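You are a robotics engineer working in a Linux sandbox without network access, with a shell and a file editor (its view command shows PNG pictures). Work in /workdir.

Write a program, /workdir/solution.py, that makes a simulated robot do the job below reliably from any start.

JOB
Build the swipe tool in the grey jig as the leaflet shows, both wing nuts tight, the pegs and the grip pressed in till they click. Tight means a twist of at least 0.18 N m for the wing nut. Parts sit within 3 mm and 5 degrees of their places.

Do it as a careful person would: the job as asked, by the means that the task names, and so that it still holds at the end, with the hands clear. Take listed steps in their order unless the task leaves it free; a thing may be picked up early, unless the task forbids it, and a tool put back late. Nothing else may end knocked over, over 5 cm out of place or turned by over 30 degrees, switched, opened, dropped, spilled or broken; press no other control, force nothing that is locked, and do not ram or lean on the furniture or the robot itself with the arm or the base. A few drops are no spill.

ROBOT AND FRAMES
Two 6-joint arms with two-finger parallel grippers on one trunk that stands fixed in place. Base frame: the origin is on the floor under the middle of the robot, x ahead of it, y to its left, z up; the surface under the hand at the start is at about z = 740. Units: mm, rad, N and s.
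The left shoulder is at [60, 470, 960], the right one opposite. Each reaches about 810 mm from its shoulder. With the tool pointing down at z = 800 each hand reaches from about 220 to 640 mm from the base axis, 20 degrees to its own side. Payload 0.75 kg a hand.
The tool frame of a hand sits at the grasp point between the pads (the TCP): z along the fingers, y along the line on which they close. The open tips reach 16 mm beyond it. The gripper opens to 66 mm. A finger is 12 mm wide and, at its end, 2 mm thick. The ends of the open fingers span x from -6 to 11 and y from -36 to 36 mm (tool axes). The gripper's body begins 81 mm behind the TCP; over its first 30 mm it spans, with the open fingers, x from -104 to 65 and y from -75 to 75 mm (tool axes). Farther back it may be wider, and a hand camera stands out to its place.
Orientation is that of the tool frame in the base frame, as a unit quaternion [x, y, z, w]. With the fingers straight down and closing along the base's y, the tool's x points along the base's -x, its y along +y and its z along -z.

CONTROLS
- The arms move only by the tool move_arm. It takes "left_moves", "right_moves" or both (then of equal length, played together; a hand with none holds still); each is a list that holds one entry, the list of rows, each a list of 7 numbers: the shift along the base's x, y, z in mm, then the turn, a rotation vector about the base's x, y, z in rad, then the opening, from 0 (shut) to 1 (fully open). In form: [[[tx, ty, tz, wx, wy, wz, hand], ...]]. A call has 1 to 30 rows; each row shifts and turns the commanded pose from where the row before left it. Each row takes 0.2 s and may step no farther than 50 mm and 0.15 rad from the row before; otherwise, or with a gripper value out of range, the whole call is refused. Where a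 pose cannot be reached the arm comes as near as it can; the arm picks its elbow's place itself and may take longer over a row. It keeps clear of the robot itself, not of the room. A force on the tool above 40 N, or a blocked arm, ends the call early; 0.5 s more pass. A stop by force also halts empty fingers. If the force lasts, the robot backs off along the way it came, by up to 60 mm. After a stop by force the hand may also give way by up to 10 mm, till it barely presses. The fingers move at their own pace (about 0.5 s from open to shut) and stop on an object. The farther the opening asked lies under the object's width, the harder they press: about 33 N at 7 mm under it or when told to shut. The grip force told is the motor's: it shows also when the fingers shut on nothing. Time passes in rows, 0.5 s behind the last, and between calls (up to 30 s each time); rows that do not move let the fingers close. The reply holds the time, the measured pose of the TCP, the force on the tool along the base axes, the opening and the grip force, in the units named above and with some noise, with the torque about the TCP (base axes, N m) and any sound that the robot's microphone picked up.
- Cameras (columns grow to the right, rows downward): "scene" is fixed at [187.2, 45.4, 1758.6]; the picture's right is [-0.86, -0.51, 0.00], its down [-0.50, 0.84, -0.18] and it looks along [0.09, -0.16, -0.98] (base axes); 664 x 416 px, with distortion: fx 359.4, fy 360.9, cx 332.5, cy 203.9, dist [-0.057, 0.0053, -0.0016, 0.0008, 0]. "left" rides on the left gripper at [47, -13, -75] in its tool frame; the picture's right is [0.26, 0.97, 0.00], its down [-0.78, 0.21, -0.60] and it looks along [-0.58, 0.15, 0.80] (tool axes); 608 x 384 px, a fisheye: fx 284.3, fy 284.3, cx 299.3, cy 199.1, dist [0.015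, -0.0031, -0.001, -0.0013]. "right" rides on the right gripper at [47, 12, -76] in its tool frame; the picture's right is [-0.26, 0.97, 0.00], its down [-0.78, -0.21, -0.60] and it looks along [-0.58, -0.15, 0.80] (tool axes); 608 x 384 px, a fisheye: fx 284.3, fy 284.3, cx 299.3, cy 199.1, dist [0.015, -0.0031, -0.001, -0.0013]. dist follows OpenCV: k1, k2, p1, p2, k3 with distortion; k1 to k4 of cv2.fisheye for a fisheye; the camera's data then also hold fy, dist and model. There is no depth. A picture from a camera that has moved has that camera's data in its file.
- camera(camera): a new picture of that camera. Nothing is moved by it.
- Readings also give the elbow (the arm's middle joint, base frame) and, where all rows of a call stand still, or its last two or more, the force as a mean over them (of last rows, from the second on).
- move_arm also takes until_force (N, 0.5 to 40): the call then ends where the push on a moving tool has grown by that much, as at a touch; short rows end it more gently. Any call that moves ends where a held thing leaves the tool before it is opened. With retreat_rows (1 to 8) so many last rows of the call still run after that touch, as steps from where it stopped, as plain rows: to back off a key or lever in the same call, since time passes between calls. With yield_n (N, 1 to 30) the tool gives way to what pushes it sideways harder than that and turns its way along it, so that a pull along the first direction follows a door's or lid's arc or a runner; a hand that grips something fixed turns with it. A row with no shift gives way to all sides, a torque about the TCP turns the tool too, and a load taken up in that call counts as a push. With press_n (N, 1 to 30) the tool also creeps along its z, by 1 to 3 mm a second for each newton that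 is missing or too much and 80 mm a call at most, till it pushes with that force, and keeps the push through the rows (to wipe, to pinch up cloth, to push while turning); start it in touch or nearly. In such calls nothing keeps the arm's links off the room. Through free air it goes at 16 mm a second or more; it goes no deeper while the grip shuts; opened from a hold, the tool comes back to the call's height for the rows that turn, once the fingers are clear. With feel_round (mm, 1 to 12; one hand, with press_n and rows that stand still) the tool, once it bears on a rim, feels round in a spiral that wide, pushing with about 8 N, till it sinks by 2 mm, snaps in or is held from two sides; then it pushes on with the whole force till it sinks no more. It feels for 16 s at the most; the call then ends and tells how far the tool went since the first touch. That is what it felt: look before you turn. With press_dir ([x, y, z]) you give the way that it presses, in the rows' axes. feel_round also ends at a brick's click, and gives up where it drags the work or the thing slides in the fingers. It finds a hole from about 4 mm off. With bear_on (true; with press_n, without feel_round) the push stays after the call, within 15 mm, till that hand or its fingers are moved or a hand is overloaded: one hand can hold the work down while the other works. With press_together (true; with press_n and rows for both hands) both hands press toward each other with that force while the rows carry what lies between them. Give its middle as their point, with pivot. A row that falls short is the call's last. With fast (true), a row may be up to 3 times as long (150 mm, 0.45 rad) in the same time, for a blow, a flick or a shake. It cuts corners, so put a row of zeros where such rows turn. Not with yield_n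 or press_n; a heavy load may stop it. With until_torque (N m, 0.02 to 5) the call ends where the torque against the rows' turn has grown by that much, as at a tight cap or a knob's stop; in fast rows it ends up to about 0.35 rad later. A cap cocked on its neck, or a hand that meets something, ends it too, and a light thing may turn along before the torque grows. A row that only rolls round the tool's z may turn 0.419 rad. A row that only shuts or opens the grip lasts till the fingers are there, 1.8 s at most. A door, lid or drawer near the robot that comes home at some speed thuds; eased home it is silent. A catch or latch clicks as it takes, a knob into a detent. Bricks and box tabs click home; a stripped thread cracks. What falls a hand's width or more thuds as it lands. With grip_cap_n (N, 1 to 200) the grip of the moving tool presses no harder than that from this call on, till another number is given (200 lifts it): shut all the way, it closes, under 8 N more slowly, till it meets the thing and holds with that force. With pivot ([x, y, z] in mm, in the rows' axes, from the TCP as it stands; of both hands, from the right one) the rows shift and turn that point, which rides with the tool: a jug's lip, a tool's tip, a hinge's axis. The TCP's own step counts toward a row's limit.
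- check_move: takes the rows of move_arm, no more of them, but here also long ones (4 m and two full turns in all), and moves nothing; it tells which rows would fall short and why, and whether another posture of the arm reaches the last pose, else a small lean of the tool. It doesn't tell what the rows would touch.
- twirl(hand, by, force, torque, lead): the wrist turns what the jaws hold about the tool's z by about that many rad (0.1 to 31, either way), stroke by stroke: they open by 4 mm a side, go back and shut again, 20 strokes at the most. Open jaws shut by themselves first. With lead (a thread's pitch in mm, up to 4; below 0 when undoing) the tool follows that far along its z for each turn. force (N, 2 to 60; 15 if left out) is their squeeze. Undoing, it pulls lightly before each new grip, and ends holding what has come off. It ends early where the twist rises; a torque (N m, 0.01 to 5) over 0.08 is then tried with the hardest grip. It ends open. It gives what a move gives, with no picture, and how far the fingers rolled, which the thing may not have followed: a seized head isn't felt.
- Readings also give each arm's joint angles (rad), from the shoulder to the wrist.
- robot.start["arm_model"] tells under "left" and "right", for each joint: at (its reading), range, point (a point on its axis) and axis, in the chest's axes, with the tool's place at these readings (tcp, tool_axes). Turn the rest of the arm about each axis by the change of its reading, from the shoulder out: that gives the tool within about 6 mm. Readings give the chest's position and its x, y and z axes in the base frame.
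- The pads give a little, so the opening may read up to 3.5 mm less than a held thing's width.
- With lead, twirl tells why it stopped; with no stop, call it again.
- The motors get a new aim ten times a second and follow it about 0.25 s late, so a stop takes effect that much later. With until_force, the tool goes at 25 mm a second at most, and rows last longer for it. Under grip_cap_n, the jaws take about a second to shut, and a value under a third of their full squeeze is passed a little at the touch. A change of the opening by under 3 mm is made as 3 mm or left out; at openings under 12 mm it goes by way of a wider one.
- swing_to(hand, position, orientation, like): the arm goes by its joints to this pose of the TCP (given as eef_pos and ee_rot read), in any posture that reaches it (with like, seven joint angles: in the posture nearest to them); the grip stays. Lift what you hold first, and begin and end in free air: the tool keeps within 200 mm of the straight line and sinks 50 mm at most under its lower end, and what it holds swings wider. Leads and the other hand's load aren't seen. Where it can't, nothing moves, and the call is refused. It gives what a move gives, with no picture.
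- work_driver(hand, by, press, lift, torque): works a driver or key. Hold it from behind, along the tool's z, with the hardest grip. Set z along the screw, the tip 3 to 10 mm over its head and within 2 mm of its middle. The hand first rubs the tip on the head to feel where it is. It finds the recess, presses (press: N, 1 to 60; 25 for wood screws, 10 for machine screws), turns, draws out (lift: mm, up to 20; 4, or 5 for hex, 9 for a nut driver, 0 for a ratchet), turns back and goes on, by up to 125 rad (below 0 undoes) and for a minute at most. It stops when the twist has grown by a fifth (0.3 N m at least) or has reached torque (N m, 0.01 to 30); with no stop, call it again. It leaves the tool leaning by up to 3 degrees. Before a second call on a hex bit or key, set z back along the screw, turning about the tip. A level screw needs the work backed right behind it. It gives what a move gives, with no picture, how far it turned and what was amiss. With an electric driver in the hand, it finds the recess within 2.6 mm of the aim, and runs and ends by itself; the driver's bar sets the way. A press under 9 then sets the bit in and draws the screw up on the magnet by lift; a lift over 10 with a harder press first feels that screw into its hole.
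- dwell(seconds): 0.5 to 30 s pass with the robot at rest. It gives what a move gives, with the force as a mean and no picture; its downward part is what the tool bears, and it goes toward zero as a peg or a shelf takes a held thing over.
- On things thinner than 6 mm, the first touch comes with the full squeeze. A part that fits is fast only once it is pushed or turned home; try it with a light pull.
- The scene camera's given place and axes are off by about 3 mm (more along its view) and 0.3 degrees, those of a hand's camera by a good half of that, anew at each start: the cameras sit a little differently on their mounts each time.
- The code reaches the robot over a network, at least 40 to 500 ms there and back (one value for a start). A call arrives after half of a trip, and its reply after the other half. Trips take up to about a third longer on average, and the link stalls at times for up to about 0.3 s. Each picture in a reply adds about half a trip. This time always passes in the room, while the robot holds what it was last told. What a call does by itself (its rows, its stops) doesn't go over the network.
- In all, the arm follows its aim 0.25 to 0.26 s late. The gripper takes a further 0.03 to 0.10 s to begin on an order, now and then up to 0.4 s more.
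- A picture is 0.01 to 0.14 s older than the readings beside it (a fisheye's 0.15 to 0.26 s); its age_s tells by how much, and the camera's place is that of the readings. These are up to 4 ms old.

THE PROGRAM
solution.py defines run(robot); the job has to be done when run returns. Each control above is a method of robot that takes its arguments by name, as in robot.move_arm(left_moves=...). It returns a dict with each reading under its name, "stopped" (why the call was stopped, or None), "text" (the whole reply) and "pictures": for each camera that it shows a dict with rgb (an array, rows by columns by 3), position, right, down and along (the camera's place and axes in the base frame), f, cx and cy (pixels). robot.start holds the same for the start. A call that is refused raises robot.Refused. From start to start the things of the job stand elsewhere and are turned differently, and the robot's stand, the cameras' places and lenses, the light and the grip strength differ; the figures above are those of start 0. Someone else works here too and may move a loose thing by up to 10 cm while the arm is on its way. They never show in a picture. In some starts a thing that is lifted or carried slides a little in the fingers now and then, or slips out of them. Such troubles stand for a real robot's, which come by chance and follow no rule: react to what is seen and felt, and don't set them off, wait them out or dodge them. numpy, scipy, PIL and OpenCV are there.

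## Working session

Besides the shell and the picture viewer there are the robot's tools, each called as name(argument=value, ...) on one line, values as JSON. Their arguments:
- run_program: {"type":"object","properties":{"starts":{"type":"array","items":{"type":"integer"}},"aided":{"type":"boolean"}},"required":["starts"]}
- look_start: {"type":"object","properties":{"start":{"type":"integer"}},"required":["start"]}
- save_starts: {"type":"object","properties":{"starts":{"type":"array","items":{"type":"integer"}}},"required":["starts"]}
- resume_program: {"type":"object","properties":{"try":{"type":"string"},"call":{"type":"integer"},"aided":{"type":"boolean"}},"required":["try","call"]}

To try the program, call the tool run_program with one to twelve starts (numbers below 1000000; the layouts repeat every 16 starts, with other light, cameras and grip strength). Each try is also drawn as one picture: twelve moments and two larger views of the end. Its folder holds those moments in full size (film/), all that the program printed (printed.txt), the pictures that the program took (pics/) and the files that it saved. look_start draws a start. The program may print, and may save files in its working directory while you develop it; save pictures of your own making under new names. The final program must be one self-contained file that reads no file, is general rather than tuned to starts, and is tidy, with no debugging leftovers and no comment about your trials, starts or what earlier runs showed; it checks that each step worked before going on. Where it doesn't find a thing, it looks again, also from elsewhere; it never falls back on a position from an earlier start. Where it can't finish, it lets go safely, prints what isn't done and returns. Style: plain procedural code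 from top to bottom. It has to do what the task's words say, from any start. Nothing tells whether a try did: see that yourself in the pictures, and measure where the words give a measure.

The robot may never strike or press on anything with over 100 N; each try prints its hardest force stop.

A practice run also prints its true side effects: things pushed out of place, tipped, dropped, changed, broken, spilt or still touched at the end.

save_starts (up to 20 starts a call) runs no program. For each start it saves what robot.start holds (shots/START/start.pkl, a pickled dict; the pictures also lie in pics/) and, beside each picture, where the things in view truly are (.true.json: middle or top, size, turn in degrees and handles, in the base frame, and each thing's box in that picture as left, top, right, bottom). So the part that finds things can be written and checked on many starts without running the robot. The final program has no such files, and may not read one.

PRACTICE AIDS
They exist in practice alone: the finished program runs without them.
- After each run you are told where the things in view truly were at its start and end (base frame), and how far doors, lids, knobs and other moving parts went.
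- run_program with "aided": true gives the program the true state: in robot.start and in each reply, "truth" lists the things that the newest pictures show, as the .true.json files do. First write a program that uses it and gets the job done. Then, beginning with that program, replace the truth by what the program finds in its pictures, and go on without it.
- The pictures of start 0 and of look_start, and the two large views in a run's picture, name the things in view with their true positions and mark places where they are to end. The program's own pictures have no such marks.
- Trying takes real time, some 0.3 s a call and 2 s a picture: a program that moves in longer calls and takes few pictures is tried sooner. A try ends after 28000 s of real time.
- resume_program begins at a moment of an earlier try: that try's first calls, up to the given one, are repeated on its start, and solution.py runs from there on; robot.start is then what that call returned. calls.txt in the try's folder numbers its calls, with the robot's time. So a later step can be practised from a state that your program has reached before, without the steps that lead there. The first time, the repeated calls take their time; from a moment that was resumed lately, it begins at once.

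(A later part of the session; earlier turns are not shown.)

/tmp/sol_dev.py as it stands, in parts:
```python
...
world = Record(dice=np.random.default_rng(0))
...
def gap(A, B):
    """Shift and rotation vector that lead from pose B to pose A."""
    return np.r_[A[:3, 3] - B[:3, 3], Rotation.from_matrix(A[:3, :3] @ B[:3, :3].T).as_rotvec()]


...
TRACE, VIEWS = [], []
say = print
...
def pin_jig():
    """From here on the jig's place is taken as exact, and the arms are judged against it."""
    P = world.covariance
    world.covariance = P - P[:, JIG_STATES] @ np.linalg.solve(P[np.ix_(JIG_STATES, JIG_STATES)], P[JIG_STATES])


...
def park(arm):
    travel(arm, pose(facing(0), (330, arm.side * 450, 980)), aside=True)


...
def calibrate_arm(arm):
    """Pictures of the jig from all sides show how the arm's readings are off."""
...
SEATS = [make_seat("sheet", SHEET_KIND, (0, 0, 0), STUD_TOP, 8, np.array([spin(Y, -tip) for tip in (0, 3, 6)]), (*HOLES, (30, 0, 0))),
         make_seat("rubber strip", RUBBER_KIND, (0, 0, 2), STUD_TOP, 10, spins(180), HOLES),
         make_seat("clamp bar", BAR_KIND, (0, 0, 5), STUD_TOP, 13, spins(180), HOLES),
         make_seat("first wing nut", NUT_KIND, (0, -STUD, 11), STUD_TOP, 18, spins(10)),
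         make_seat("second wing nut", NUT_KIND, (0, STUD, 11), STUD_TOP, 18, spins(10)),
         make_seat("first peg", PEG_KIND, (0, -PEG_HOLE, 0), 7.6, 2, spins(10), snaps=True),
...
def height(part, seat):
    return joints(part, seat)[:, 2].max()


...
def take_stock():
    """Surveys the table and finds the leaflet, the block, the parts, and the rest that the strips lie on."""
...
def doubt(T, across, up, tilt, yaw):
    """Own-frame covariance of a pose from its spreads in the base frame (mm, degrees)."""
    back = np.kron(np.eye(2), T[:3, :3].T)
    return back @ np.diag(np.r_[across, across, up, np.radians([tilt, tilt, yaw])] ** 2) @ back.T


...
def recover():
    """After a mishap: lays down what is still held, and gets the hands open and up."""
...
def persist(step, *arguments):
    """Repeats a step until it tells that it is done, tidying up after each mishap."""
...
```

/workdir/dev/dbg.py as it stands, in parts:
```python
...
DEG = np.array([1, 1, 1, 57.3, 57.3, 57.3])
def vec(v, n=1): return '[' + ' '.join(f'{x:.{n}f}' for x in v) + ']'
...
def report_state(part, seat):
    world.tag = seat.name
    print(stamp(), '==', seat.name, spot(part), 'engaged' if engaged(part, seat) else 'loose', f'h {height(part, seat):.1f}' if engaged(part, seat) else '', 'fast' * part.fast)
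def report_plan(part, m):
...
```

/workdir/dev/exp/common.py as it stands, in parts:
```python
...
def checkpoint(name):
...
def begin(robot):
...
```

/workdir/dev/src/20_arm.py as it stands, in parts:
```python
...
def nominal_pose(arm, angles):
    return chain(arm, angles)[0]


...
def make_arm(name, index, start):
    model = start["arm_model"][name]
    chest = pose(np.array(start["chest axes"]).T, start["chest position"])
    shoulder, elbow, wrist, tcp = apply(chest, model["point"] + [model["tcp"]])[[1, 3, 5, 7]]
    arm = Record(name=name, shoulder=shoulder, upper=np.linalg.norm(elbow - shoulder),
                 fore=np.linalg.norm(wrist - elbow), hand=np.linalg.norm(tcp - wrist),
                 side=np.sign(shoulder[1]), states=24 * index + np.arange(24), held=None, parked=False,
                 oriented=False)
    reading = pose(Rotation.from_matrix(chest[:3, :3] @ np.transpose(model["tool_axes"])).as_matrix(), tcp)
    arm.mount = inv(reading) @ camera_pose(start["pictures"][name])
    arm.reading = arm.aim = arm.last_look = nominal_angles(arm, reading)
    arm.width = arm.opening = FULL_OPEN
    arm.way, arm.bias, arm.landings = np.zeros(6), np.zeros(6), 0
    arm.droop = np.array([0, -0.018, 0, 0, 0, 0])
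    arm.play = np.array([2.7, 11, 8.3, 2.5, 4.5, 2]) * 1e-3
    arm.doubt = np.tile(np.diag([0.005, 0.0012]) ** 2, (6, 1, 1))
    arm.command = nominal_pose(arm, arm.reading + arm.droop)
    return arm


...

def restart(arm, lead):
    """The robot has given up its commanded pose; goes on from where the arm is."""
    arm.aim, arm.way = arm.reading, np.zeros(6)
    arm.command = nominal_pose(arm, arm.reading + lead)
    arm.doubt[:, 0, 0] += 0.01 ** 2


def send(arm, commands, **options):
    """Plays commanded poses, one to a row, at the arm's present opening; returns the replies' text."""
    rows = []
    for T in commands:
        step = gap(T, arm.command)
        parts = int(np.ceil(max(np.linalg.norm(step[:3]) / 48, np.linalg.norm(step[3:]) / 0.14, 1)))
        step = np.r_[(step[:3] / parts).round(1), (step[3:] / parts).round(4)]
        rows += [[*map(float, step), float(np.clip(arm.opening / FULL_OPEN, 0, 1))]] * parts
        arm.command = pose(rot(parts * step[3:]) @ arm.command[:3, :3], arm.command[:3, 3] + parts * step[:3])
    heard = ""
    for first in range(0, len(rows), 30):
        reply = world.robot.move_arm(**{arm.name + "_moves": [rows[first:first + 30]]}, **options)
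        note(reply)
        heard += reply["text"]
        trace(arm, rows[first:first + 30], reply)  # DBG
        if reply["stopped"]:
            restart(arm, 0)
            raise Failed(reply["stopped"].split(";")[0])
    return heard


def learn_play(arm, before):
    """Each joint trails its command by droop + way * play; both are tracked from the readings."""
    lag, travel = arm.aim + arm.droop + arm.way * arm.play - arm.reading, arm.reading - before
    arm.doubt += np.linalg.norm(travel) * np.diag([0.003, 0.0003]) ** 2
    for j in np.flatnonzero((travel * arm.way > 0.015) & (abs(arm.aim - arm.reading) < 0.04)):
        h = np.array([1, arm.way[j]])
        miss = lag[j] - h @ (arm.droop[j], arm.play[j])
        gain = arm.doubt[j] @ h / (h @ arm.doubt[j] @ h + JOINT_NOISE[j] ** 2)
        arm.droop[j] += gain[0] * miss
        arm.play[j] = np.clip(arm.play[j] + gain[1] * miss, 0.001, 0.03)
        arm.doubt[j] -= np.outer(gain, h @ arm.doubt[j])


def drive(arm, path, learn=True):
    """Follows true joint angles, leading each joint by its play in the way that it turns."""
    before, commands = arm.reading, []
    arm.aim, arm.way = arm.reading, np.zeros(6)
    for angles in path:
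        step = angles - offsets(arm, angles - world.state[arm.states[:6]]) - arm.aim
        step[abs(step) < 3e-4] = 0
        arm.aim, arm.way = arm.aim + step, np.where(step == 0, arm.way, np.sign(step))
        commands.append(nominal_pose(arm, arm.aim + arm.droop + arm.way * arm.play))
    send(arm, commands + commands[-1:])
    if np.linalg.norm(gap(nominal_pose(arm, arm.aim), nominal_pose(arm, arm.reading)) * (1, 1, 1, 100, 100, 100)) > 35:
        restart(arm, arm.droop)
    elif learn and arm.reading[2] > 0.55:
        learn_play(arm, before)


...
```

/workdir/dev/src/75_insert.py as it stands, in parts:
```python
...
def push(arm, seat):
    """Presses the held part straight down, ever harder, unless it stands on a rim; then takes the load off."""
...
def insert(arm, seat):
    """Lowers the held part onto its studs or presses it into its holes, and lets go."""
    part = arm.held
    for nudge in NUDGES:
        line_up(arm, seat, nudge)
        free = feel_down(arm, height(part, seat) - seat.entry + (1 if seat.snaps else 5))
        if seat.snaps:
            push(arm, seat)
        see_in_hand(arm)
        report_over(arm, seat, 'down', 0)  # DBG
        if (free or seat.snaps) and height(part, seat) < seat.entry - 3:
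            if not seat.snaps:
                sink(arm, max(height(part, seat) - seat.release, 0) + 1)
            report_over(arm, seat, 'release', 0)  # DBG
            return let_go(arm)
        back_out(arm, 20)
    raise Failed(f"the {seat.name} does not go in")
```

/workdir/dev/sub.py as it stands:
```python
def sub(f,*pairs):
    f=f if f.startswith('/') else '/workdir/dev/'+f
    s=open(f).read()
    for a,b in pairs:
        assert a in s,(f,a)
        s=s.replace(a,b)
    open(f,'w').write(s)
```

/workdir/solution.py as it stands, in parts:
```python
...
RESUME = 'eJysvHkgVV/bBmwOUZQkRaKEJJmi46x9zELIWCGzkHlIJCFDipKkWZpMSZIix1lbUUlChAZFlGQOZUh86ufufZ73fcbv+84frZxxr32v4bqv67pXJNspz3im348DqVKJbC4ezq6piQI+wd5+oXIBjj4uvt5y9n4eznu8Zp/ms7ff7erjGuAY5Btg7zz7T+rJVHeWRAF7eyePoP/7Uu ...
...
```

```bash
cd /workdir/dev; cat > /tmp/e.py <<'E'
from sub import sub
sub('dbg.py',("'fast' * part.fast","'fast' * bool(part.fast)"))
sub('src/20_arm.py',
("""    arm.droop = np.array([0, -0.018, 0, 0, 0, 0])
""","""    arm.droop = np.zeros(6)
"""),
("""    arm.command = nominal_pose(arm, arm.reading + arm.droop)
    return arm
""","""    arm.command, arm.adrift = command_for(arm, arm.reading), False
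    return arm


def lead(arm, angles):
    \"\"\"How far each joint trails its command: by the arm's weight, and by friction in the way that it turns.\"\"\"
    upper, fore = np.sin(angles[1]), np.sin(angles[1] + angles[2])
    return arm.droop - (0, 0.023 * upper + 0.003 * fore, 0.009 * fore, 0, 0, 0) + arm.way * arm.play


def command_for(arm, angles):
    return nominal_pose(arm, angles + lead(arm, angles))
"""),
("""def restart(arm, lead):
    \"\"\"The robot has given up its commanded pose; goes on from where the arm is.\"\"\"
    arm.aim, arm.way = arm.reading, np.zeros(6)
    arm.command = nominal_pose(arm, arm.reading + lead)
    arm.doubt[:, 0, 0] += 0.01 ** 2
""","""def restart(arm):
    \"\"\"The robot has given up its commanded pose; the next free move will show where that now is.\"\"\"
    arm.aim, arm.way = arm.reading, np.zeros(6)
    arm.command, arm.adrift = command_for(arm, arm.reading), True
"""),
("restart(arm, 0)","restart(arm)"),
("""def learn_play(arm, before):
    \"\"\"Each joint trails its command by droop + way * play; both are tracked from the readings.\"\"\"
    lag, travel = arm.aim + arm.droop + arm.way * arm.play - arm.reading, arm.reading - before
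    arm.doubt += np.linalg.norm(travel) * np.diag([0.003, 0.0003]) ** 2
""","""def learn_play(arm, travel):
    \"\"\"Tracks each joint's droop and play from how far it has stopped short.\"\"\"
    arm.doubt += np.linalg.norm(travel) * np.diag([0.002, 0.0003]) ** 2
"""),
("""        miss = lag[j] - h @ (arm.droop[j], arm.play[j])
""",""),
("""        h = np.array([1, arm.way[j]])
""","""        h, miss = np.array([1, arm.way[j]]), arm.aim[j] - arm.reading[j]
"""),
("nominal_pose(arm, arm.aim + arm.droop + arm.way * arm.play))","command_for(arm, arm.aim))"),
("""        restart(arm, arm.droop)
    elif learn and arm.reading[2] > 0.55:
        learn_play(arm, before)
""","""        print('   restart in drive', vec(gap(nominal_pose(arm, arm.aim), nominal_pose(arm, arm.reading)) * DEG))  # DBG
        restart(arm)
    elif arm.adrift:
        arm.command, arm.adrift = command_for(arm, arm.reading), (arm.way * (arm.reading - before))[1] < 0.015
    elif learn and arm.reading[2] > 0.55:
        learn_play(arm, arm.reading - before)
"""),
("""        restart(arm, arm.droop)
        raise""","""        restart(arm)
        raise"""),
)
sub('src/75_insert.py',
("""        if seat.snaps:
            push(arm, seat)
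""","""        if seat.snaps and height(part, seat) < seat.entry + 1.2:
            push(arm, seat)
"""))
E
python3 /tmp/e.py; grep -n "lead" src/*.py | grep -v "20_arm" | cut -c1-80 | head -30; cat exp/e23.py | head -30
```

```text
src/10_math.py:42:    """Shift and rotation vector that lead from pose B to pose
src/62_stock.py:101:    leads = []
src/62_stock.py:106:            leads.append(Record(kind=kind, shape=kind.shape,
src/62_stock.py:108:    return sorted(leads, key=lambda lead: -(lead.merit if ki
src/64_locate.py:19:    def is_new(lead):
src/64_locate.py:20:        return all(np.linalg.norm(middle(lead) - middle(part
src/64_locate.py:23:    for lead in find(kind)[:2 + 2 * missing]:
src/64_locate.py:24:        if len(found) < missing and is_new(lead) and locate(
src/64_locate.py:25:            found.append(lead)
src/64_locate.py:26:            world.parts.append(lead)
src/64_locate.py:33:    world.furniture = [lead for lead in find(LEAFLET_KIND)[:
src/64_locate.py:35:    world.furniture += [lead for lead in find(BLOCK_KIND)[:1
src/80_nut.py:28:    """The cheapest stroke that turns the nut about as far as w
src/80_nut.py:29:    and the wings: the fingers come down between the wings, and
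src/80_nut.py:32:        leads = (bearing(option.grasps[:, :2, 1].T) - bearing((
src/80_nut.py:33:        progress = np.minimum(option.spans + FORK_LEAD - leads,
src/80_nut.py:34:        worth = 80 * progress / wanted - option.cost - 0.3 * ab
src/80_nut.py:35:        worth[(abs(leads - 90) > 25) | (progress < 40)] = -np.i
src/80_nut.py:38:            idle = leads[k] - FORK_LEAD
@guarded
def run(robot):
    left, right = begin(robot)
    world.tag = 'cal'
    for arm in (left, right): calibrate_arm(arm)
    pin_jig(); world.tag = 'survey'
    for arm in (right, left): survey(arm)
    aided_world()
    for part in sorted(world.parts, key=lambda p: -p.pose[1, 3]):
        world.tag = part.name; P = apply(part.pose, part.kind.middle)
        views = close_ups(nearest_arm(P), P + np.random.normal(size=3) * (2, 2, 1), 115 if part.kind in (NUT_KIND, PEG_KIND) else 150)
        for v in views: VIEWS[v.index]['fits'] = [(part.name, part.pose)]
    checkpoint('cal')Traceback (most recent call last):
  File "/tmp/e.py", line 1, in <module>
    from sub import sub
ModuleNotFoundError: No module named 'sub'
```

```bash
cd /workdir/dev; sed -i 's/def lead(arm, angles)/def trailing(arm, angles)/; s/angles + lead(arm, angles)/angles + trailing(arm, angles)/' /tmp/e.py; PYTHONPATH=. python3 /tmp/e.py
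cat > exp/snaps.py <<'E'
@guarded
def run(robot):
    begin(robot)
    try:
        if not RESUME:
            world.tag = 'cal'
            for arm in world.arms: calibrate_arm(arm)
            pin_jig(); world.tag = 'survey'; take_stock(); checkpoint('stock')
        for k, seat in enumerate(SEATS):
            if seat.snaps and not any(p.seat is seat for p in world.parts):
                persist(fill, seat); checkpoint(f's{k}')
        say('built', world.reply['time_s'], 'calls', world.robot.calls, 'views', len(VIEWS), 'cpu', round(time.process_time()))
    except (Failed, robot.Refused) as trouble:
        say('GIVEN UP', world.tag, trouble)
    recover()
    for arm in world.arms: park(arm)
E
python3 build.py snaps; sed -n '/^def restart/,/^def line/p' src/20_arm.py
```

```text
2054 lines
def restart(arm):
    """The robot has given up its commanded pose; the next free move will show where that now is."""
    arm.aim, arm.way = arm.reading, np.zeros(6)
    arm.command, arm.adrift = command_for(arm, arm.reading), True


def send(arm, commands, **options):
    """Plays commanded poses, one to a row, at the arm's present opening; returns the replies' text."""
    rows = []
    for T in commands:
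        step = gap(T, arm.command)
        parts = int(np.ceil(max(np.linalg.norm(step[:3]) / 48, np.linalg.norm(step[3:]) / 0.14, 1)))
        step = np.r_[(step[:3] / parts).round(1), (step[3:] / parts).round(4)]
        rows += [[*map(float, step), float(np.clip(arm.opening / FULL_OPEN, 0, 1))]] * parts
        arm.command = pose(rot(parts * step[3:]) @ arm.command[:3, :3], arm.command[:3, 3] + parts * step[:3])
    heard = ""
    for first in range(0, len(rows), 30):
        reply = world.robot.move_arm(**{arm.name + "_moves": [rows[first:first + 30]]}, **options)
        note(reply)
        heard += reply["text"]
        trace(arm, rows[first:first + 30], reply)  # DBG
        if reply["stopped"]:
            restart(arm)
            raise Failed(reply["stopped"].split(";")[0])
    return heard


def learn_play(arm, travel):
    """Tracks each joint's droop and play from how far it has stopped short."""
    arm.doubt += np.linalg.norm(travel) * np.diag([0.002, 0.0003]) ** 2
    for j in np.flatnonzero((travel * arm.way > 0.015) & (abs(arm.aim - arm.reading) < 0.04)):
        h, miss = np.array([1, arm.way[j]]), arm.aim[j] - arm.reading[j]
        gain = arm.doubt[j] @ h / (h @ arm.doubt[j] @ h + JOINT_NOISE[j] ** 2)
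        arm.droop[j] += gain[0] * miss
        arm.play[j] = np.clip(arm.play[j] + gain[1] * miss, 0.001, 0.03)
        arm.doubt[j] -= np.outer(gain, h @ arm.doubt[j])


def drive(arm, path, learn=True):
    """Follows true joint angles, leading each joint by its play in the way that it turns."""
    before, commands = arm.reading, []
    arm.aim, arm.way = arm.reading, np.zeros(6)
    for angles in path:
        step = angles - offsets(arm, angles - world.state[arm.states[:6]]) - arm.aim
        step[abs(step) < 3e-4] = 0
        arm.aim, arm.way = arm.aim + step, np.where(step == 0, arm.way, np.sign(step))
        commands.append(command_for(arm, arm.aim))
    send(arm, commands + commands[-1:])
    if np.linalg.norm(gap(nominal_pose(arm, arm.aim), nominal_pose(arm, arm.reading)) * (1, 1, 1, 100, 100, 100)) > 35:
        print('   restart in drive', vec(gap(nominal_pose(arm, arm.aim), nominal_pose(arm, arm.reading)) * DEG))  # DBG
        restart(arm)
    elif arm.adrift:
        arm.command, arm.adrift = command_for(arm, arm.reading), (arm.way * (arm.reading - before))[1] < 0.015
    elif learn and arm.reading[2] > 0.55:
        learn_play(arm, arm.reading - before)


def line(arm, A, B, step=25.0):
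```

run_program(starts=[48,49,50,58], aided=true)

```text
start 48: the program ran to its end; ended at 832 s after 384 calls; force stops 0; side effects: none; picture: runs/034_start48/film.png
truly, at the start (base frame, mm): swipe sheet middle [378.0, 221.0, 761.0], turned 2.0 degrees; rubber strip middle [380.0, 161.0, 761.0], turned 2.0 degrees; clamp bar middle [383.0, 108.0, 763.0], turned 2.0 degrees; wing nut middle [328.0, -292.0, 761.0], turned -179.0 degrees; wing nut middle [277.0, -307.0, 747.0], turned -32.0 degrees; guide peg middle [307.0, -197.0, 751.0], turned -95.0 degrees; guide peg middle [429.0, -197.0, 751.0], turned -105.0 degrees; teal grip middle [343.0, -410.0, 751.0], turned 0.0 degrees; strip rest middle [380.0, 171.0, 750.0], turned -88.0 degrees; parts block middle [390.0, -290.0, 750.0], turned -90.0 degrees; swipe paddle middle [378.0, -75.0, 768.0], turned -90.0 degrees; leaflet middle [719.0, -195.0, 873.0], turned -90.0 degrees
truly, at the end (base frame, mm): swipe sheet middle [378.0, 221.0, 761.0], turned 2.0 degrees; rubber strip middle [380.0, 161.0, 761.0], turned 2.0 degrees; clamp bar middle [383.0, 108.0, 763.0], turned 2.0 degrees; wing nut middle [328.0, -292.0, 761.0], turned -179.0 degrees; wing nut middle [277.0, -307.0, 747.0], turned -32.0 degrees; guide peg middle [444.0, 7.0, 769.0], turned 177.0 degrees; guide peg middle [445.0, -157.0, 769.0], turned -178.0 degrees; teal grip middle [355.0, -76.0, 764.0], turned -90.0 degrees; parts block middle [390.0, -290.0, 750.0], turned -90.0 degrees; teal t-shirt middle [403.0, -720.0, 770.0], its own corners (two of the hem, then the upper outer ends) [[326.0, -699.0, 742.0], [392.0, -749.0, 745.0], [391.0, -806.0, 741.0], [348.0, -631.0, 741.0]], the middle of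 its top edge [502.0, -745.0, 749.0], 17% lying open; strip rest middle [380.0, 171.0, 750.0], turned -88.0 degrees; swipe paddle middle [377.0, -76.0, 768.0], turned -90.0 degrees
built 821.4 calls 379 views 127 cpu 86

start 49: the program ran to its end; ended at 577 s after 249 calls; force stops 0; side effects: none; picture: runs/034_start49/film.png
truly, at the start (base frame, mm): swipe sheet middle [386.0, 344.0, 761.0], turned 4.0 degrees; rubber strip middle [390.0, 284.0, 761.0], turned 4.0 degrees; clamp bar middle [393.0, 231.0, 763.0], turned 4.0 degrees; wing nut middle [588.0, -126.0, 747.0], turned 88.0 degrees; wing nut middle [334.0, -65.0, 761.0], turned -140.0 degrees; guide peg middle [470.0, -172.0, 747.0], turned -7.0 degrees; guide peg middle [444.0, -266.0, 747.0], turned 3.0 degrees; teal grip middle [574.0, -204.0, 751.0], turned 112.0 degrees; strip rest middle [389.0, 294.0, 750.0], turned -86.0 degrees; parts block middle [368.0, -133.0, 750.0], turned -106.0 degrees; swipe paddle middle [428.0, 75.0, 768.0], turned -90.0 degrees; leaflet middle [696.0, 192.0, 873.0], turned -91.0 degrees
truly, at the end (base frame, mm): swipe sheet middle [386.0, 344.0, 761.0], turned 4.0 degrees; rubber strip middle [390.0, 284.0, 761.0], turned 4.0 degrees; clamp bar middle [393.0, 231.0, 763.0], turned 4.0 degrees; wing nut middle [588.0, -126.0, 747.0], turned 88.0 degrees; wing nut middle [334.0, -65.0, 761.0], turned -140.0 degrees; guide peg middle [457.0, -8.0, 759.0], turned -29.0 degrees; guide peg middle [444.0, -266.0, 747.0], turned 3.0 degrees; teal grip middle [574.0, -204.0, 751.0], turned 112.0 degrees; teal t-shirt middle [453.0, -570.0, 770.0], its own corners (two of the hem, then the upper outer ends) [[376.0, -549.0, 742.0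], [442.0, -599.0, 745.0], [441.0, -656.0, 741.0], [398.0, -481.0, 741.0]], the middle of its top edge [552.0, -595.0, 749.0], 17% lying open; strip rest middle [389.0, 294.0, 750.0], turned -86.0 degrees; parts block middle [368.0, -133.0, 750.0], turned -106.0 degrees
GIVEN UP first peg no hand can take the peg where it lies

start 50: the program ran to its end; ended at 975 s after 400 calls; force stops 0; side effects: none; picture: runs/034_start50/film.png
truly, at the start (base frame, mm): swipe sheet middle [479.0, 206.0, 761.0], turned -4.0 degrees; rubber strip middle [475.0, 146.0, 761.0], turned -4.0 degrees; clamp bar middle [471.0, 93.0, 763.0], turned -4.0 degrees; wing nut middle [397.0, -281.0, 747.0], turned 126.0 degrees; wing nut middle [426.0, -366.0, 747.0], turned -127.0 degrees; guide peg middle [468.0, -418.0, 747.0], turned 151.0 degrees; guide peg middle [688.0, -291.0, 747.0], turned 89.0 degrees; teal grip middle [618.0, -224.0, 750.0], turned -87.0 degrees; strip rest middle [475.0, 156.0, 750.0], turned -94.0 degrees; swipe paddle middle [528.0, -75.0, 768.0], turned -90.0 degrees; parts block middle [588.0, -302.0, 750.0], turned -87.0 degrees
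truly, at the end (base frame, mm): swipe sheet middle [479.0, 206.0, 761.0], turned -4.0 degrees; rubber strip middle [475.0, 146.0, 761.0], turned -4.0 degrees; clamp bar middle [471.0, 93.0, 763.0], turned -4.0 degrees; wing nut middle [397.0, -281.0, 747.0], turned 126.0 degrees; wing nut middle [426.0, -366.0, 747.0], turned -127.0 degrees; guide peg middle [468.0, -418.0, 747.0], turned 151.0 degrees; guide peg middle [596.0, -157.0, 769.0], turned -70.0 degrees; teal grip middle [618.0, -224.0, 750.0], turned -87.0 degrees; parts block middle [588.0, -302.0, 750.0], turned -87.0 degrees; strip rest middle [475.0, 156.0, 750.0], turned -94.0 degrees; teal t-shirt middle [553.0, -720.0, 770.0], its own corners (two of the hem, then the upper outer ends) [[476.0, -699.0, 742.0], [542.0, -749.0, 745.0], [541.0, -806.0, 741.0], [498.0, -631.0, 741.0]], the middle of its top edge [652.0, -745.0, 749.0], 17% lying open
GIVEN UP second peg the fingers have not got the peg properly

start 58: the program ran to its end; ended at 1360 s after 652 calls; force stops 1, the hardest at 40 N; side effects: none; picture: runs/034_start58/film.png
truly, at the start (base frame, mm): swipe sheet middle [449.0, 306.0, 761.0], turned 13.0 degrees; rubber strip middle [463.0, 248.0, 761.0], turned 13.0 degrees; clamp bar middle [475.0, 197.0, 763.0], turned 13.0 degrees; wing nut middle [489.0, -275.0, 747.0], turned -20.0 degrees; wing nut middle [424.0, -119.0, 749.0], turned 114.0 degrees; guide peg middle [523.0, -97.0, 747.0], turned -99.0 degrees; guide peg middle [605.0, -61.0, 747.0], turned -159.0 degrees; teal grip middle [332.0, -151.0, 751.0], turned -118.0 degrees; strip rest middle [460.0, 258.0, 750.0], turned -77.0 degrees; swipe paddle middle [478.0, 25.0, 768.0],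 turned -90.0 degrees; parts block middle [490.0, -190.0, 750.0], turned -90.0 degrees
truly, at the end (base frame, mm): swipe sheet middle [418.0, 239.0, 761.0], turned 7.0 degrees; rubber strip middle [457.0, 174.0, 772.0], turned 12.0 degrees; clamp bar middle [473.0, 137.0, 778.0], turned 1.0 degrees; wing nut middle [424.0, -119.0, 749.0], turned 114.0 degrees; guide peg middle [545.0, 107.0, 769.0], turned -107.0 degrees; teal grip middle [455.0, 25.0, 764.0], turned 90.0 degrees; teal t-shirt middle [503.0, -620.0, 770.0], its own corners (two of the hem, then the upper outer ends) [[426.0, -599.0, 742.0], [492.0, -649.0, 745.0], [491.0, -706.0, 741.0], [448.0, -531.0, 741.0]], the middle of its top edge [602.0, -645.0, 749.0], 17% lying open; strip rest middle [453.0, 180.0, 760.0], turned -82.0 degrees; parts block middle [490.0, -190.0, 750.0], turned -90.0 degrees
built 1347.4 calls 647 views 183 cpu 117
```

```bash
cd /workdir/runs; sed -n '/checkpoint stock/,$p' 034_start48/debug.txt | cut -c1-170
```

```text
== checkpoint stock call 137 t=340.5 cpu=60
== checkpoint c137 call 137 t=340.5 cpu=60
#143 v67 locate peg r [-15 -123 -10] n 3 match 0.29 merit 4.5 moved [-0 -0 0] tilt 111 true[-1 0 -0] tilt 110
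#143 v67 == first peg [-15 -123 -10] loose  
#143 v67 plan r cost 7.3  lean 21>0 at [0 0 14] stage [-70 -62 -2]
#148 v68   hover share 0.77 match 0.26 [-0.1 0.1 -0.0 -0.2 -0.0 0.1] true[-1 0 -0] tilt 110
   at grasp [-0.89 -0.58 -2.44 -0.01  0.28  0.2 ]
   width 12.4 of 14
#153 v69   hand 0.89 0.34 3.0 [0.0 0.0 -0.1 0.0 0.3 0.2] (3.1) cal true[-0 1 1] tilt 110
   put [ 0.08 -0.26  0.07  0.39  0.    0.18]
== checkpoint c158 call 158 t=387.1 cpu=63
#165 v72 locate peg r [-70 -62 -2] n 3 match 0.33 merit 5.4 moved [-1 -2 0] tilt 91 true[-1 0 -0] tilt 90
#165 v72 == first peg [-71 -64 -2] loose  
#165 v72 plan r cost 2.7  lean 31>60 at [0 0 14] final
#169 v73   hover share 0.92 match 0.37 [-0.3 -0.0 -0.5 -0.0 0.0 -0.0] true[-0 0 0] tilt 90
   at grasp [-1.37 -1.08  0.34  0.1   0.56  0.25]
   width 12.7 of 14
#174 v74   hand 0.94 0.42 3.1 [0.2 0.1 -0.3 0.0 -0.0 -0.0] (3.2) cal true[-1 0 -0] tilt 90
#176 v75   hand 0.64 0.24 1.8 [1.4 0.1 -0.0 -0.1 1.6 0.1] SLID 2.4 [1.3 0.0 1.6 1.4 -1.1 1.4] cal true[-2 -0 0] tilt 0
#179 v76   hand 0.89 0.28 2.1 [0.2 0.1 -0.5 0.0 0.2 -0.0] (2.5) cal true[-1 -0 0] tilt 1
#184 v76   over (0, 0) err 0.3 [0.3 0.1 9.5] tilt 0.1 yaw -9.9 F [-5 -7 5] true[-1 -0 0] tilt 0
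     push 4 [0.8 0.6 5.6] [-3 -3 9] 
     push 8 [1.0 0.5 3.6] [-3 -1 13] 
     push 12 [0.9 0.6 -0.0] [-2 1 14] snap
     push 16 [1.0 0.7 -0.1] [-8 -11 25] snap
     push 20 [1.0 0.7 -0.2] [-8 -10 29] snap
     push 24 [1.0 0.6 -0.3] [-5 -6 32] snap
#197 v77   hand 0.85 0.18 1.0 [-0.2 0.0 -0.2 0.0 0.3 -0.1] (0.8)  true[-2 -1 -0] tilt 0
#197 v77   over down err 0.0 [1.4 0.5 -0.0] tilt 0.2 yaw -9.6 F [-3 1 6] true[-2 -1 -0] tilt 0
#197 v77   over release err 0.0 [1.4 0.5 -0.0] tilt 0.2 yaw -9.6 F [-3 1 6] true[-2 -1 -0] tilt 0
== checkpoint c199 call 199 t=458.9 cpu=66
#207 v80 locate peg r [1 -82 8] n 3 match 0.39 merit 4.5 moved [-1 -0 -0] tilt 0 true[-1 -0 -0] tilt 0
#207 v80 == first peg [0 -82 8] engaged h -0.2 fast
== checkpoint s5 call 207 t=478.9 cpu=67
== checkpoint c207 call 207 t=478.9 cpu=67
#213 v83 locate peg r [-138 -122 -10] n 3 match 0.28 merit 4.7 moved [-0 0 -0] tilt 112 true[-1 0 -0] tilt 111
#213 v83 == second peg [-138 -122 -10] loose  
#213 v83 plan r cost 6.9  lean 22>0 at [0 0 14] stage [-70 -62 -2]
#217 v84   hover share 0.70 match 0.21 [-0.0 -0.0 -0.0 -0.0 -0.0 0.1] true[-1 0 -0] tilt 111
   at grasp [-1.8   0.63 -2.31  0.4   0.23  0.44]
   width 12.7 of 14
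#222 v85   hand 0.93 0.36 3.1 [-0.4 0.0 0.3 0.0 -0.7 0.0] (3.1)  true[-0 0 0] tilt 111
   put [ 0.09 -1.23  0.02  0.29 -0.08  0.19]
== checkpoint c228 call 228 t=530.8 cpu=70
#235 v88 locate peg r [-70 -63 -2] n 3 match 0.32 merit 5.2 moved [2 -0 0] tilt 90 true[-0 0 -0] tilt 90
#235 v88 == second peg [-69 -64 -2] loose  
#243 v91 locate peg l [-69 -64 -2] n 3 match 0.29 merit 4.1 moved [-0 -0 -0] tilt 90 true[-0 0 -0] tilt 90
#243 v91 plan l cost 2.6  lean 30>60 at [0 0 14] final
#247 v92   hover share 0.95 match 0.38 [-0.1 -0.0 -0.6 0.2 0.0 -0.4] true[-0 1 0] tilt 90
   at grasp [ 0.63 -0.24  0.78 -0.28  0.08  0.21]
   width 12.4 of 14
#254 v93   hand 0.98 0.42 3.1 [0.1 -0.0 0.0 -0.0 -0.7 0.1] (3.1) cal true[-0 -0 0] tilt 90
#256 v94   hand 0.91 0.29 2.2 [0.1 0.0 0.4 0.1 -0.3 -0.1] (2.2) cal true[-2 1 0] tilt 1
#259 v95   hand 0.98 0.29 2.2 [0.2 0.0 0.3 0.1 0.2 -0.1] (2.4) cal true[-1 -0 0] tilt 0
#260 v95   over (0, 0) err 0.3 [-0.1 -0.2 10.6] tilt 0.2 yaw -19.8 F [-5 10 6] true[-1 1 0] tilt 0
     felt [2.2 -0.1 -0.1 0.6]
     push 4 [0.3 -0.9 6.5] [-2 5 6] 
     push 8 [0.3 -0.8 5.6] [-0 1 10] 
     push 12 [0.7 -0.6 4.6] [0 -0 15] 
     push 16 [0.6 -0.9 3.7] [-2 5 17] 
     push 20 [0.7 -1.0 3.4] [-0 4 24] 
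     push 24 [0.1 -0.7 -0.2] [1 -1 24] snap
     push 28 [0.2 -0.9 -0.4] [1 1 33] snap
#273 v96   hand 0.88 0.21 1.2 [0.1 -0.0 -0.5 -0.1 -0.2 0.1] (0.9) cal true[-1 0 -0] tilt 1
#273 v96   over down err 0.0 [-0.3 -0.7 0.1] tilt 0.8 yaw -20.2 F [-3 5 6] true[-1 0 -0] tilt 1
#273 v96   over release err 0.0 [-0.3 -0.7 0.1] tilt 0.8 yaw -20.2 F [-3 5 6] true[-1 0 -0] tilt 1
== checkpoint c275 call 275 t=623.6 cpu=74
#282 v99 locate peg l [-0 82 8] n 3 match 0.32 merit 3.8 moved [0 0 -0] tilt 2 true[-1 0 -0] tilt 1
#282 v99 == second peg [-0 82 8] engaged h 0.0 fast
== checkpoint s6 call 282 t=641.2 cpu=75
== checkpoint c282 call 282 t=641.2 cpu=75
#289 v102 locate grip r [-103 -334 -11] n 3 match 0.32 merit 6.3 moved [0 -0 1] tilt 2 true[-1 -0 0] tilt 0
#289 v102 == grip [-103 -334 -10] loose  
#289 v102 plan r cost 0.9  lean 2>0 at [0 0 7] final
#293 v103   hover share 0.98 match 0.35 [-0.0 -0.3 0.1 -0.5 -0.3 0.0] true[-1 -0 0] tilt 0
   at grasp [-0.57  1.12 -1.64  0.29  0.11  0.03]
   width 25.1 of 26
Trying again: stopped in row 4 (right hand): the held thing left the tool.
== checkpoint c302 call 302 t=684.7 cpu=76
#309 v106 locate grip r [-105 -335 24] n 3 match 0.10 merit 2.2 moved [-3 8 -11] tilt 92 true[3 -7 -23] tilt 0
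#333 v118 locate grip r [-105 -334 -10] n 3 match 0.33 merit 6.4 moved [0 -0 -1] tilt 1 true[-1 0 0] tilt 0
#333 v118 == grip [-104 -334 -10] loose  
#333 v118 plan r cost 0.9  lean 1>0 at [0 0 7] final
#337 v119   hover share 0.98 match 0.35 [-0.2 0.1 0.2 -0.2 -0.4 0.2] true[-0 0 0] tilt 0
   at grasp [-0.37  0.51 -0.4   0.09  0.03  0.13]
   width 25.1 of 26
#342 v120   hand 1.00 0.33 3.2 [0.1 0.2 0.1 -0.2 -0.2 0.1] (3.6) cal true[-0 -0 0] tilt 0
#344 v121   hand 0.99 0.31 3.0 [0.1 0.1 0.5 -0.2 -0.8 0.1] (3.1) cal true[-1 -1 1] tilt 1
#347 v122   hand 0.99 0.30 3.0 [0.0 0.0 0.7 -0.2 -1.1 0.1] (3.0) cal true[-1 -0 1] tilt 1
#358 v122   over (0, 0) err 0.2 [0.1 -0.1 9.9] tilt 0.1 yaw -0.0 F [3 2 3] true[-0 0 0] tilt 1
     push 4 [-0.6 -1.0 5.1] [-1 0 6] 
     push 8 [-0.7 -1.0 1.0] [-2 -3 5] 
     push 12 [-0.6 -0.9 0.5] [2 -0 15] 
     push 16 [-0.5 -0.3 -0.4] [4 4 20] snap
     push 20 [-0.5 -0.3 -0.4] [-3 -4 21] snap
     push 24 [-0.5 -0.3 -0.5] [-0 -0 26] snap
     push 28 [-0.4 -0.3 -0.5] [3 2 32] snap
#370 v123   hand 0.99 0.27 2.7 [-0.0 0.1 0.4 -0.1 -1.7 0.1] (2.8) cal true[0 -1 -0] tilt 0
#370 v123   over down err 0.0 [-0.5 -0.1 0.0] tilt 0.5 yaw -0.1 F [-1 -1 2] true[0 -1 -0] tilt 0
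#370 v123   over release err 0.0 [-0.5 -0.1 0.0] tilt 0.5 yaw -0.1 F [-1 -1 2] true[0 -1 -0] tilt 0
== checkpoint c372 call 372 t=808.0 cpu=84
#379 v126 locate grip r [-90 0 3] n 3 match 0.29 merit 5.7 moved [0 -0 0] tilt 1 true[-0 -1 -0] tilt 0
#379 v126 == grip [-90 -0 3] engaged h 0.3 fast
== checkpoint s7 call 379 t=821.4 cpu=86
```

```bash
cd /workdir/runs; sed -n '/checkpoint stock/,$p' 034_start49/debug.txt | grep -v checkpoint | cut -c1-150; echo; sed -n '/checkpoint s5/,$p' 034_start50/debug.txt | grep -v checkpoint | cut -c1-150 | head -40
```

```text
#140 v66 locate peg r [-26 -247 -14] n 3 match 0.29 merit 4.5 moved [0 0 -0] tilt 91 true[0 0 0] tilt 90
#140 v66 == first peg [-26 -247 -14] loose  
#140 v66 plan r cost 6.7  lean 1>0 at [0 0 14] stage [-100 -62 -2]
#144 v67   hover share 0.91 match 0.31 [0.1 -0.1 0.1 0.0 -0.1 0.2] true[0 0 -0] tilt 90
   at grasp [-0.26 -0.18 -0.47 -0.39  0.12 -0.09]
   width 12.4 of 14
#150 v68   hand 0.93 0.27 2.3 [0.0 0.1 0.0 0.0 0.1 -0.1] (2.4)  true[-1 -0 0] tilt 91
   put [ 0.29 -0.2   3.01 -0.05  0.08  0.13]
#163 v71 locate peg l [-100 -62 1] n 3 match 0.13 merit 1.7 moved [9 6 -11] tilt 92 true[52 -27 8] tilt 90
#163 v71 == first peg [-91 -56 -10] loose  
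Trying again: no hand can take the peg where it lies.
#172 v74 locate peg l [-91 -56 -10] n 3 match 0.17 merit 2.2 moved [14 -10 -2] tilt 109 true[39 -17 11] tilt 90
#172 v74 == first peg [-77 -66 -13] loose  
Trying again: no hand can take the peg where it lies.
#181 v77 locate peg l [-77 -66 -13] n 3 match 0.25 merit 2.5 moved [8 0 -2] tilt 108 true[31 -17 13] tilt 90
#181 v77 == first peg [-69 -66 -15] loose  
Trying again: no hand can take the peg where it lies.
#190 v80 locate peg l [-69 -66 -15] n 3 match 0.23 merit 2.4 moved [-0 0 0] tilt 108 true[31 -17 12] tilt 90
#190 v80 == first peg [-69 -65 -14] loose  
Trying again: no hand can take the peg where it lies.
#199 v83 locate peg l [-69 -65 -14] n 3 match 0.23 merit 2.5 moved [0 0 -0] tilt 110 true[31 -17 12] tilt 90
#199 v83 == first peg [-69 -65 -14] loose  
Trying again: no hand can take the peg where it lies.
#208 v86 locate peg l [-69 -65 -14] n 3 match 0.22 merit 2.5 moved [-1 -0 1] tilt 105 true[31 -17 11] tilt 90
#208 v86 == first peg [-70 -65 -13] loose  
Trying again: no hand can take the peg where it lies.
#217 v89 locate peg l [-70 -65 -13] n 3 match 0.24 merit 2.5 moved [1 1 -2] tilt 111 true[30 -18 13] tilt 90
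#217 v89 == first peg [-68 -65 -15] loose  
Trying again: no hand can take the peg where it lies.
#226 v92 locate peg l [-68 -65 -15] n 3 match 0.22 merit 2.5 moved [-1 -1 0] tilt 109 true[31 -17 12] tilt 90
#226 v92 == first peg [-69 -65 -14] loose  
Trying again: no hand can take the peg where it lies.
#235 v95 locate peg l [-69 -65 -14] n 3 match 0.23 merit 2.5 moved [0 -0 -1] tilt 114 true[31 -17 13] tilt 90
#235 v95 == first peg [-69 -66 -15] loose  
Trying again: no hand can take the peg where it lies.
#244 v98 locate peg l [-69 -66 -15] n 3 match 0.24 merit 2.5 moved [0 0 0] tilt 110 true[30 -18 13] tilt 90
#244 v98 == first peg [-69 -65 -15] loose  

#215 v81 locate peg r [175 -112 -8] n 3 match 0.15 merit 2.0 moved [1 1 1] tilt 33 true[-176 29 15] tilt 0
#215 v81 == second peg [177 -111 -7] loose  
#215 v81 plan r cost 19.7 loose lean 50>18 at [-23 -8 6] stage [-100 -62 -2]
#219 v82   hover share 0.28 match 0.02 [0.1 -1.2 -0.0 0.3 0.0 -0.4] true[-177 30 15] tilt 0
Trying again: the peg is not where it was.
#230 v85 locate peg r [177 -111 -7] n 3 match 0.18 merit 2.6 moved [-1 -1 -0] tilt 37 true[-175 29 15] tilt 0
#230 v85 == second peg [175 -112 -7] loose  
#230 v85 plan r cost 22.4 loose lean 50>9 at [-30 -5 4] stage [-120 -170 -14]
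#234 v86   hover share 0.43 match 0.11 [-0.4 -0.6 -0.2 0.1 -0.1 -0.1] true[-175 30 16] tilt 0
   at grasp [-0.38 -1.01 -1.56 -0.12  0.11 -0.13]
   width 0.0 of 16.6
Trying again: the fingers have not got the peg properly.
#248 v89 locate peg r [175 -112 -8] n 3 match 0.17 merit 2.4 moved [0 0 1] tilt 33 true[-175 30 15] tilt 0
#248 v89 == second peg [175 -112 -7] loose  
#248 v89 plan r cost 24.0 loose lean 50>25 at [-22 -11 7] stage [-100 -62 -2]
#252 v90   hover share 0.49 match 0.20 [-0.9 0.7 -0.5 -0.3 -0.5 0.5] true[-174 29 16] tilt 0
   at grasp [-0.75  0.28 -0.62  0.15  0.18 -0.13]
   width 0.0 of 20.8
Trying again: the fingers have not got the peg properly.
#269 v93 locate peg r [174 -111 -8] n 3 match 0.16 merit 2.4 moved [-0 -1 1] tilt 35 true[-174 30 15] tilt 0
#269 v93 == second peg [174 -112 -7] loose  
#269 v93 plan r cost 26.3 loose lean 50>10 at [-24 -4 4] stage [-120 -170 -14]
#274 v94   hover share 0.42 match 0.13 [-0.0 -0.5 -0.0 0.6 -0.1 -1.0] true[-174 31 15] tilt 0
   at grasp [ 0.45 -0.94 -1.8  -0.02  0.06  0.06]
   width 0.0 of 16.5
Trying again: the fingers have not got the peg properly.
#291 v97 locate peg r [174 -113 -7] n 3 match 0.17 merit 2.4 moved [1 1 -0] tilt 33 true[-175 30 15] tilt 0
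#291 v97 == second peg [175 -112 -7] loose  
#291 v97 plan r cost 29.1 loose lean 50>25 at [-22 -11 7] stage [-100 -62 -2]
#295 v98   hover share 0.53 match 0.21 [-0.5 0.8 -0.2 -0.2 -0.5 0.4] true[-174 29 15] tilt 0
   at grasp [-1.41 -0.1  -0.81  0.15 -0.05  0.09]
   width 0.0 of 20.8
Trying again: the fingers have not got the peg properly.
#309 v101 locate peg r [174 -111 -7] n 3 match 0.19 merit 2.6 moved [1 -1 0] tilt 34 true[-175 29 15] tilt 0
#309 v101 == second peg [175 -112 -7] loose  
#309 v101 plan r cost 30.8 loose lean 50>10 at [-30 -5 5] stage [-120 -170 -14]
#313 v102   hover share 0.47 match 0.14 [-0.3 -0.7 -0.1 0.1 -0.2 -0.1] true[-174 30 15] tilt 0
   at grasp [ 1.11 -0.72 -2.32  0.06 -0.16 -0.21]
   width 0.0 of 16.3
Trying again: the fingers have not got the peg properly.
```

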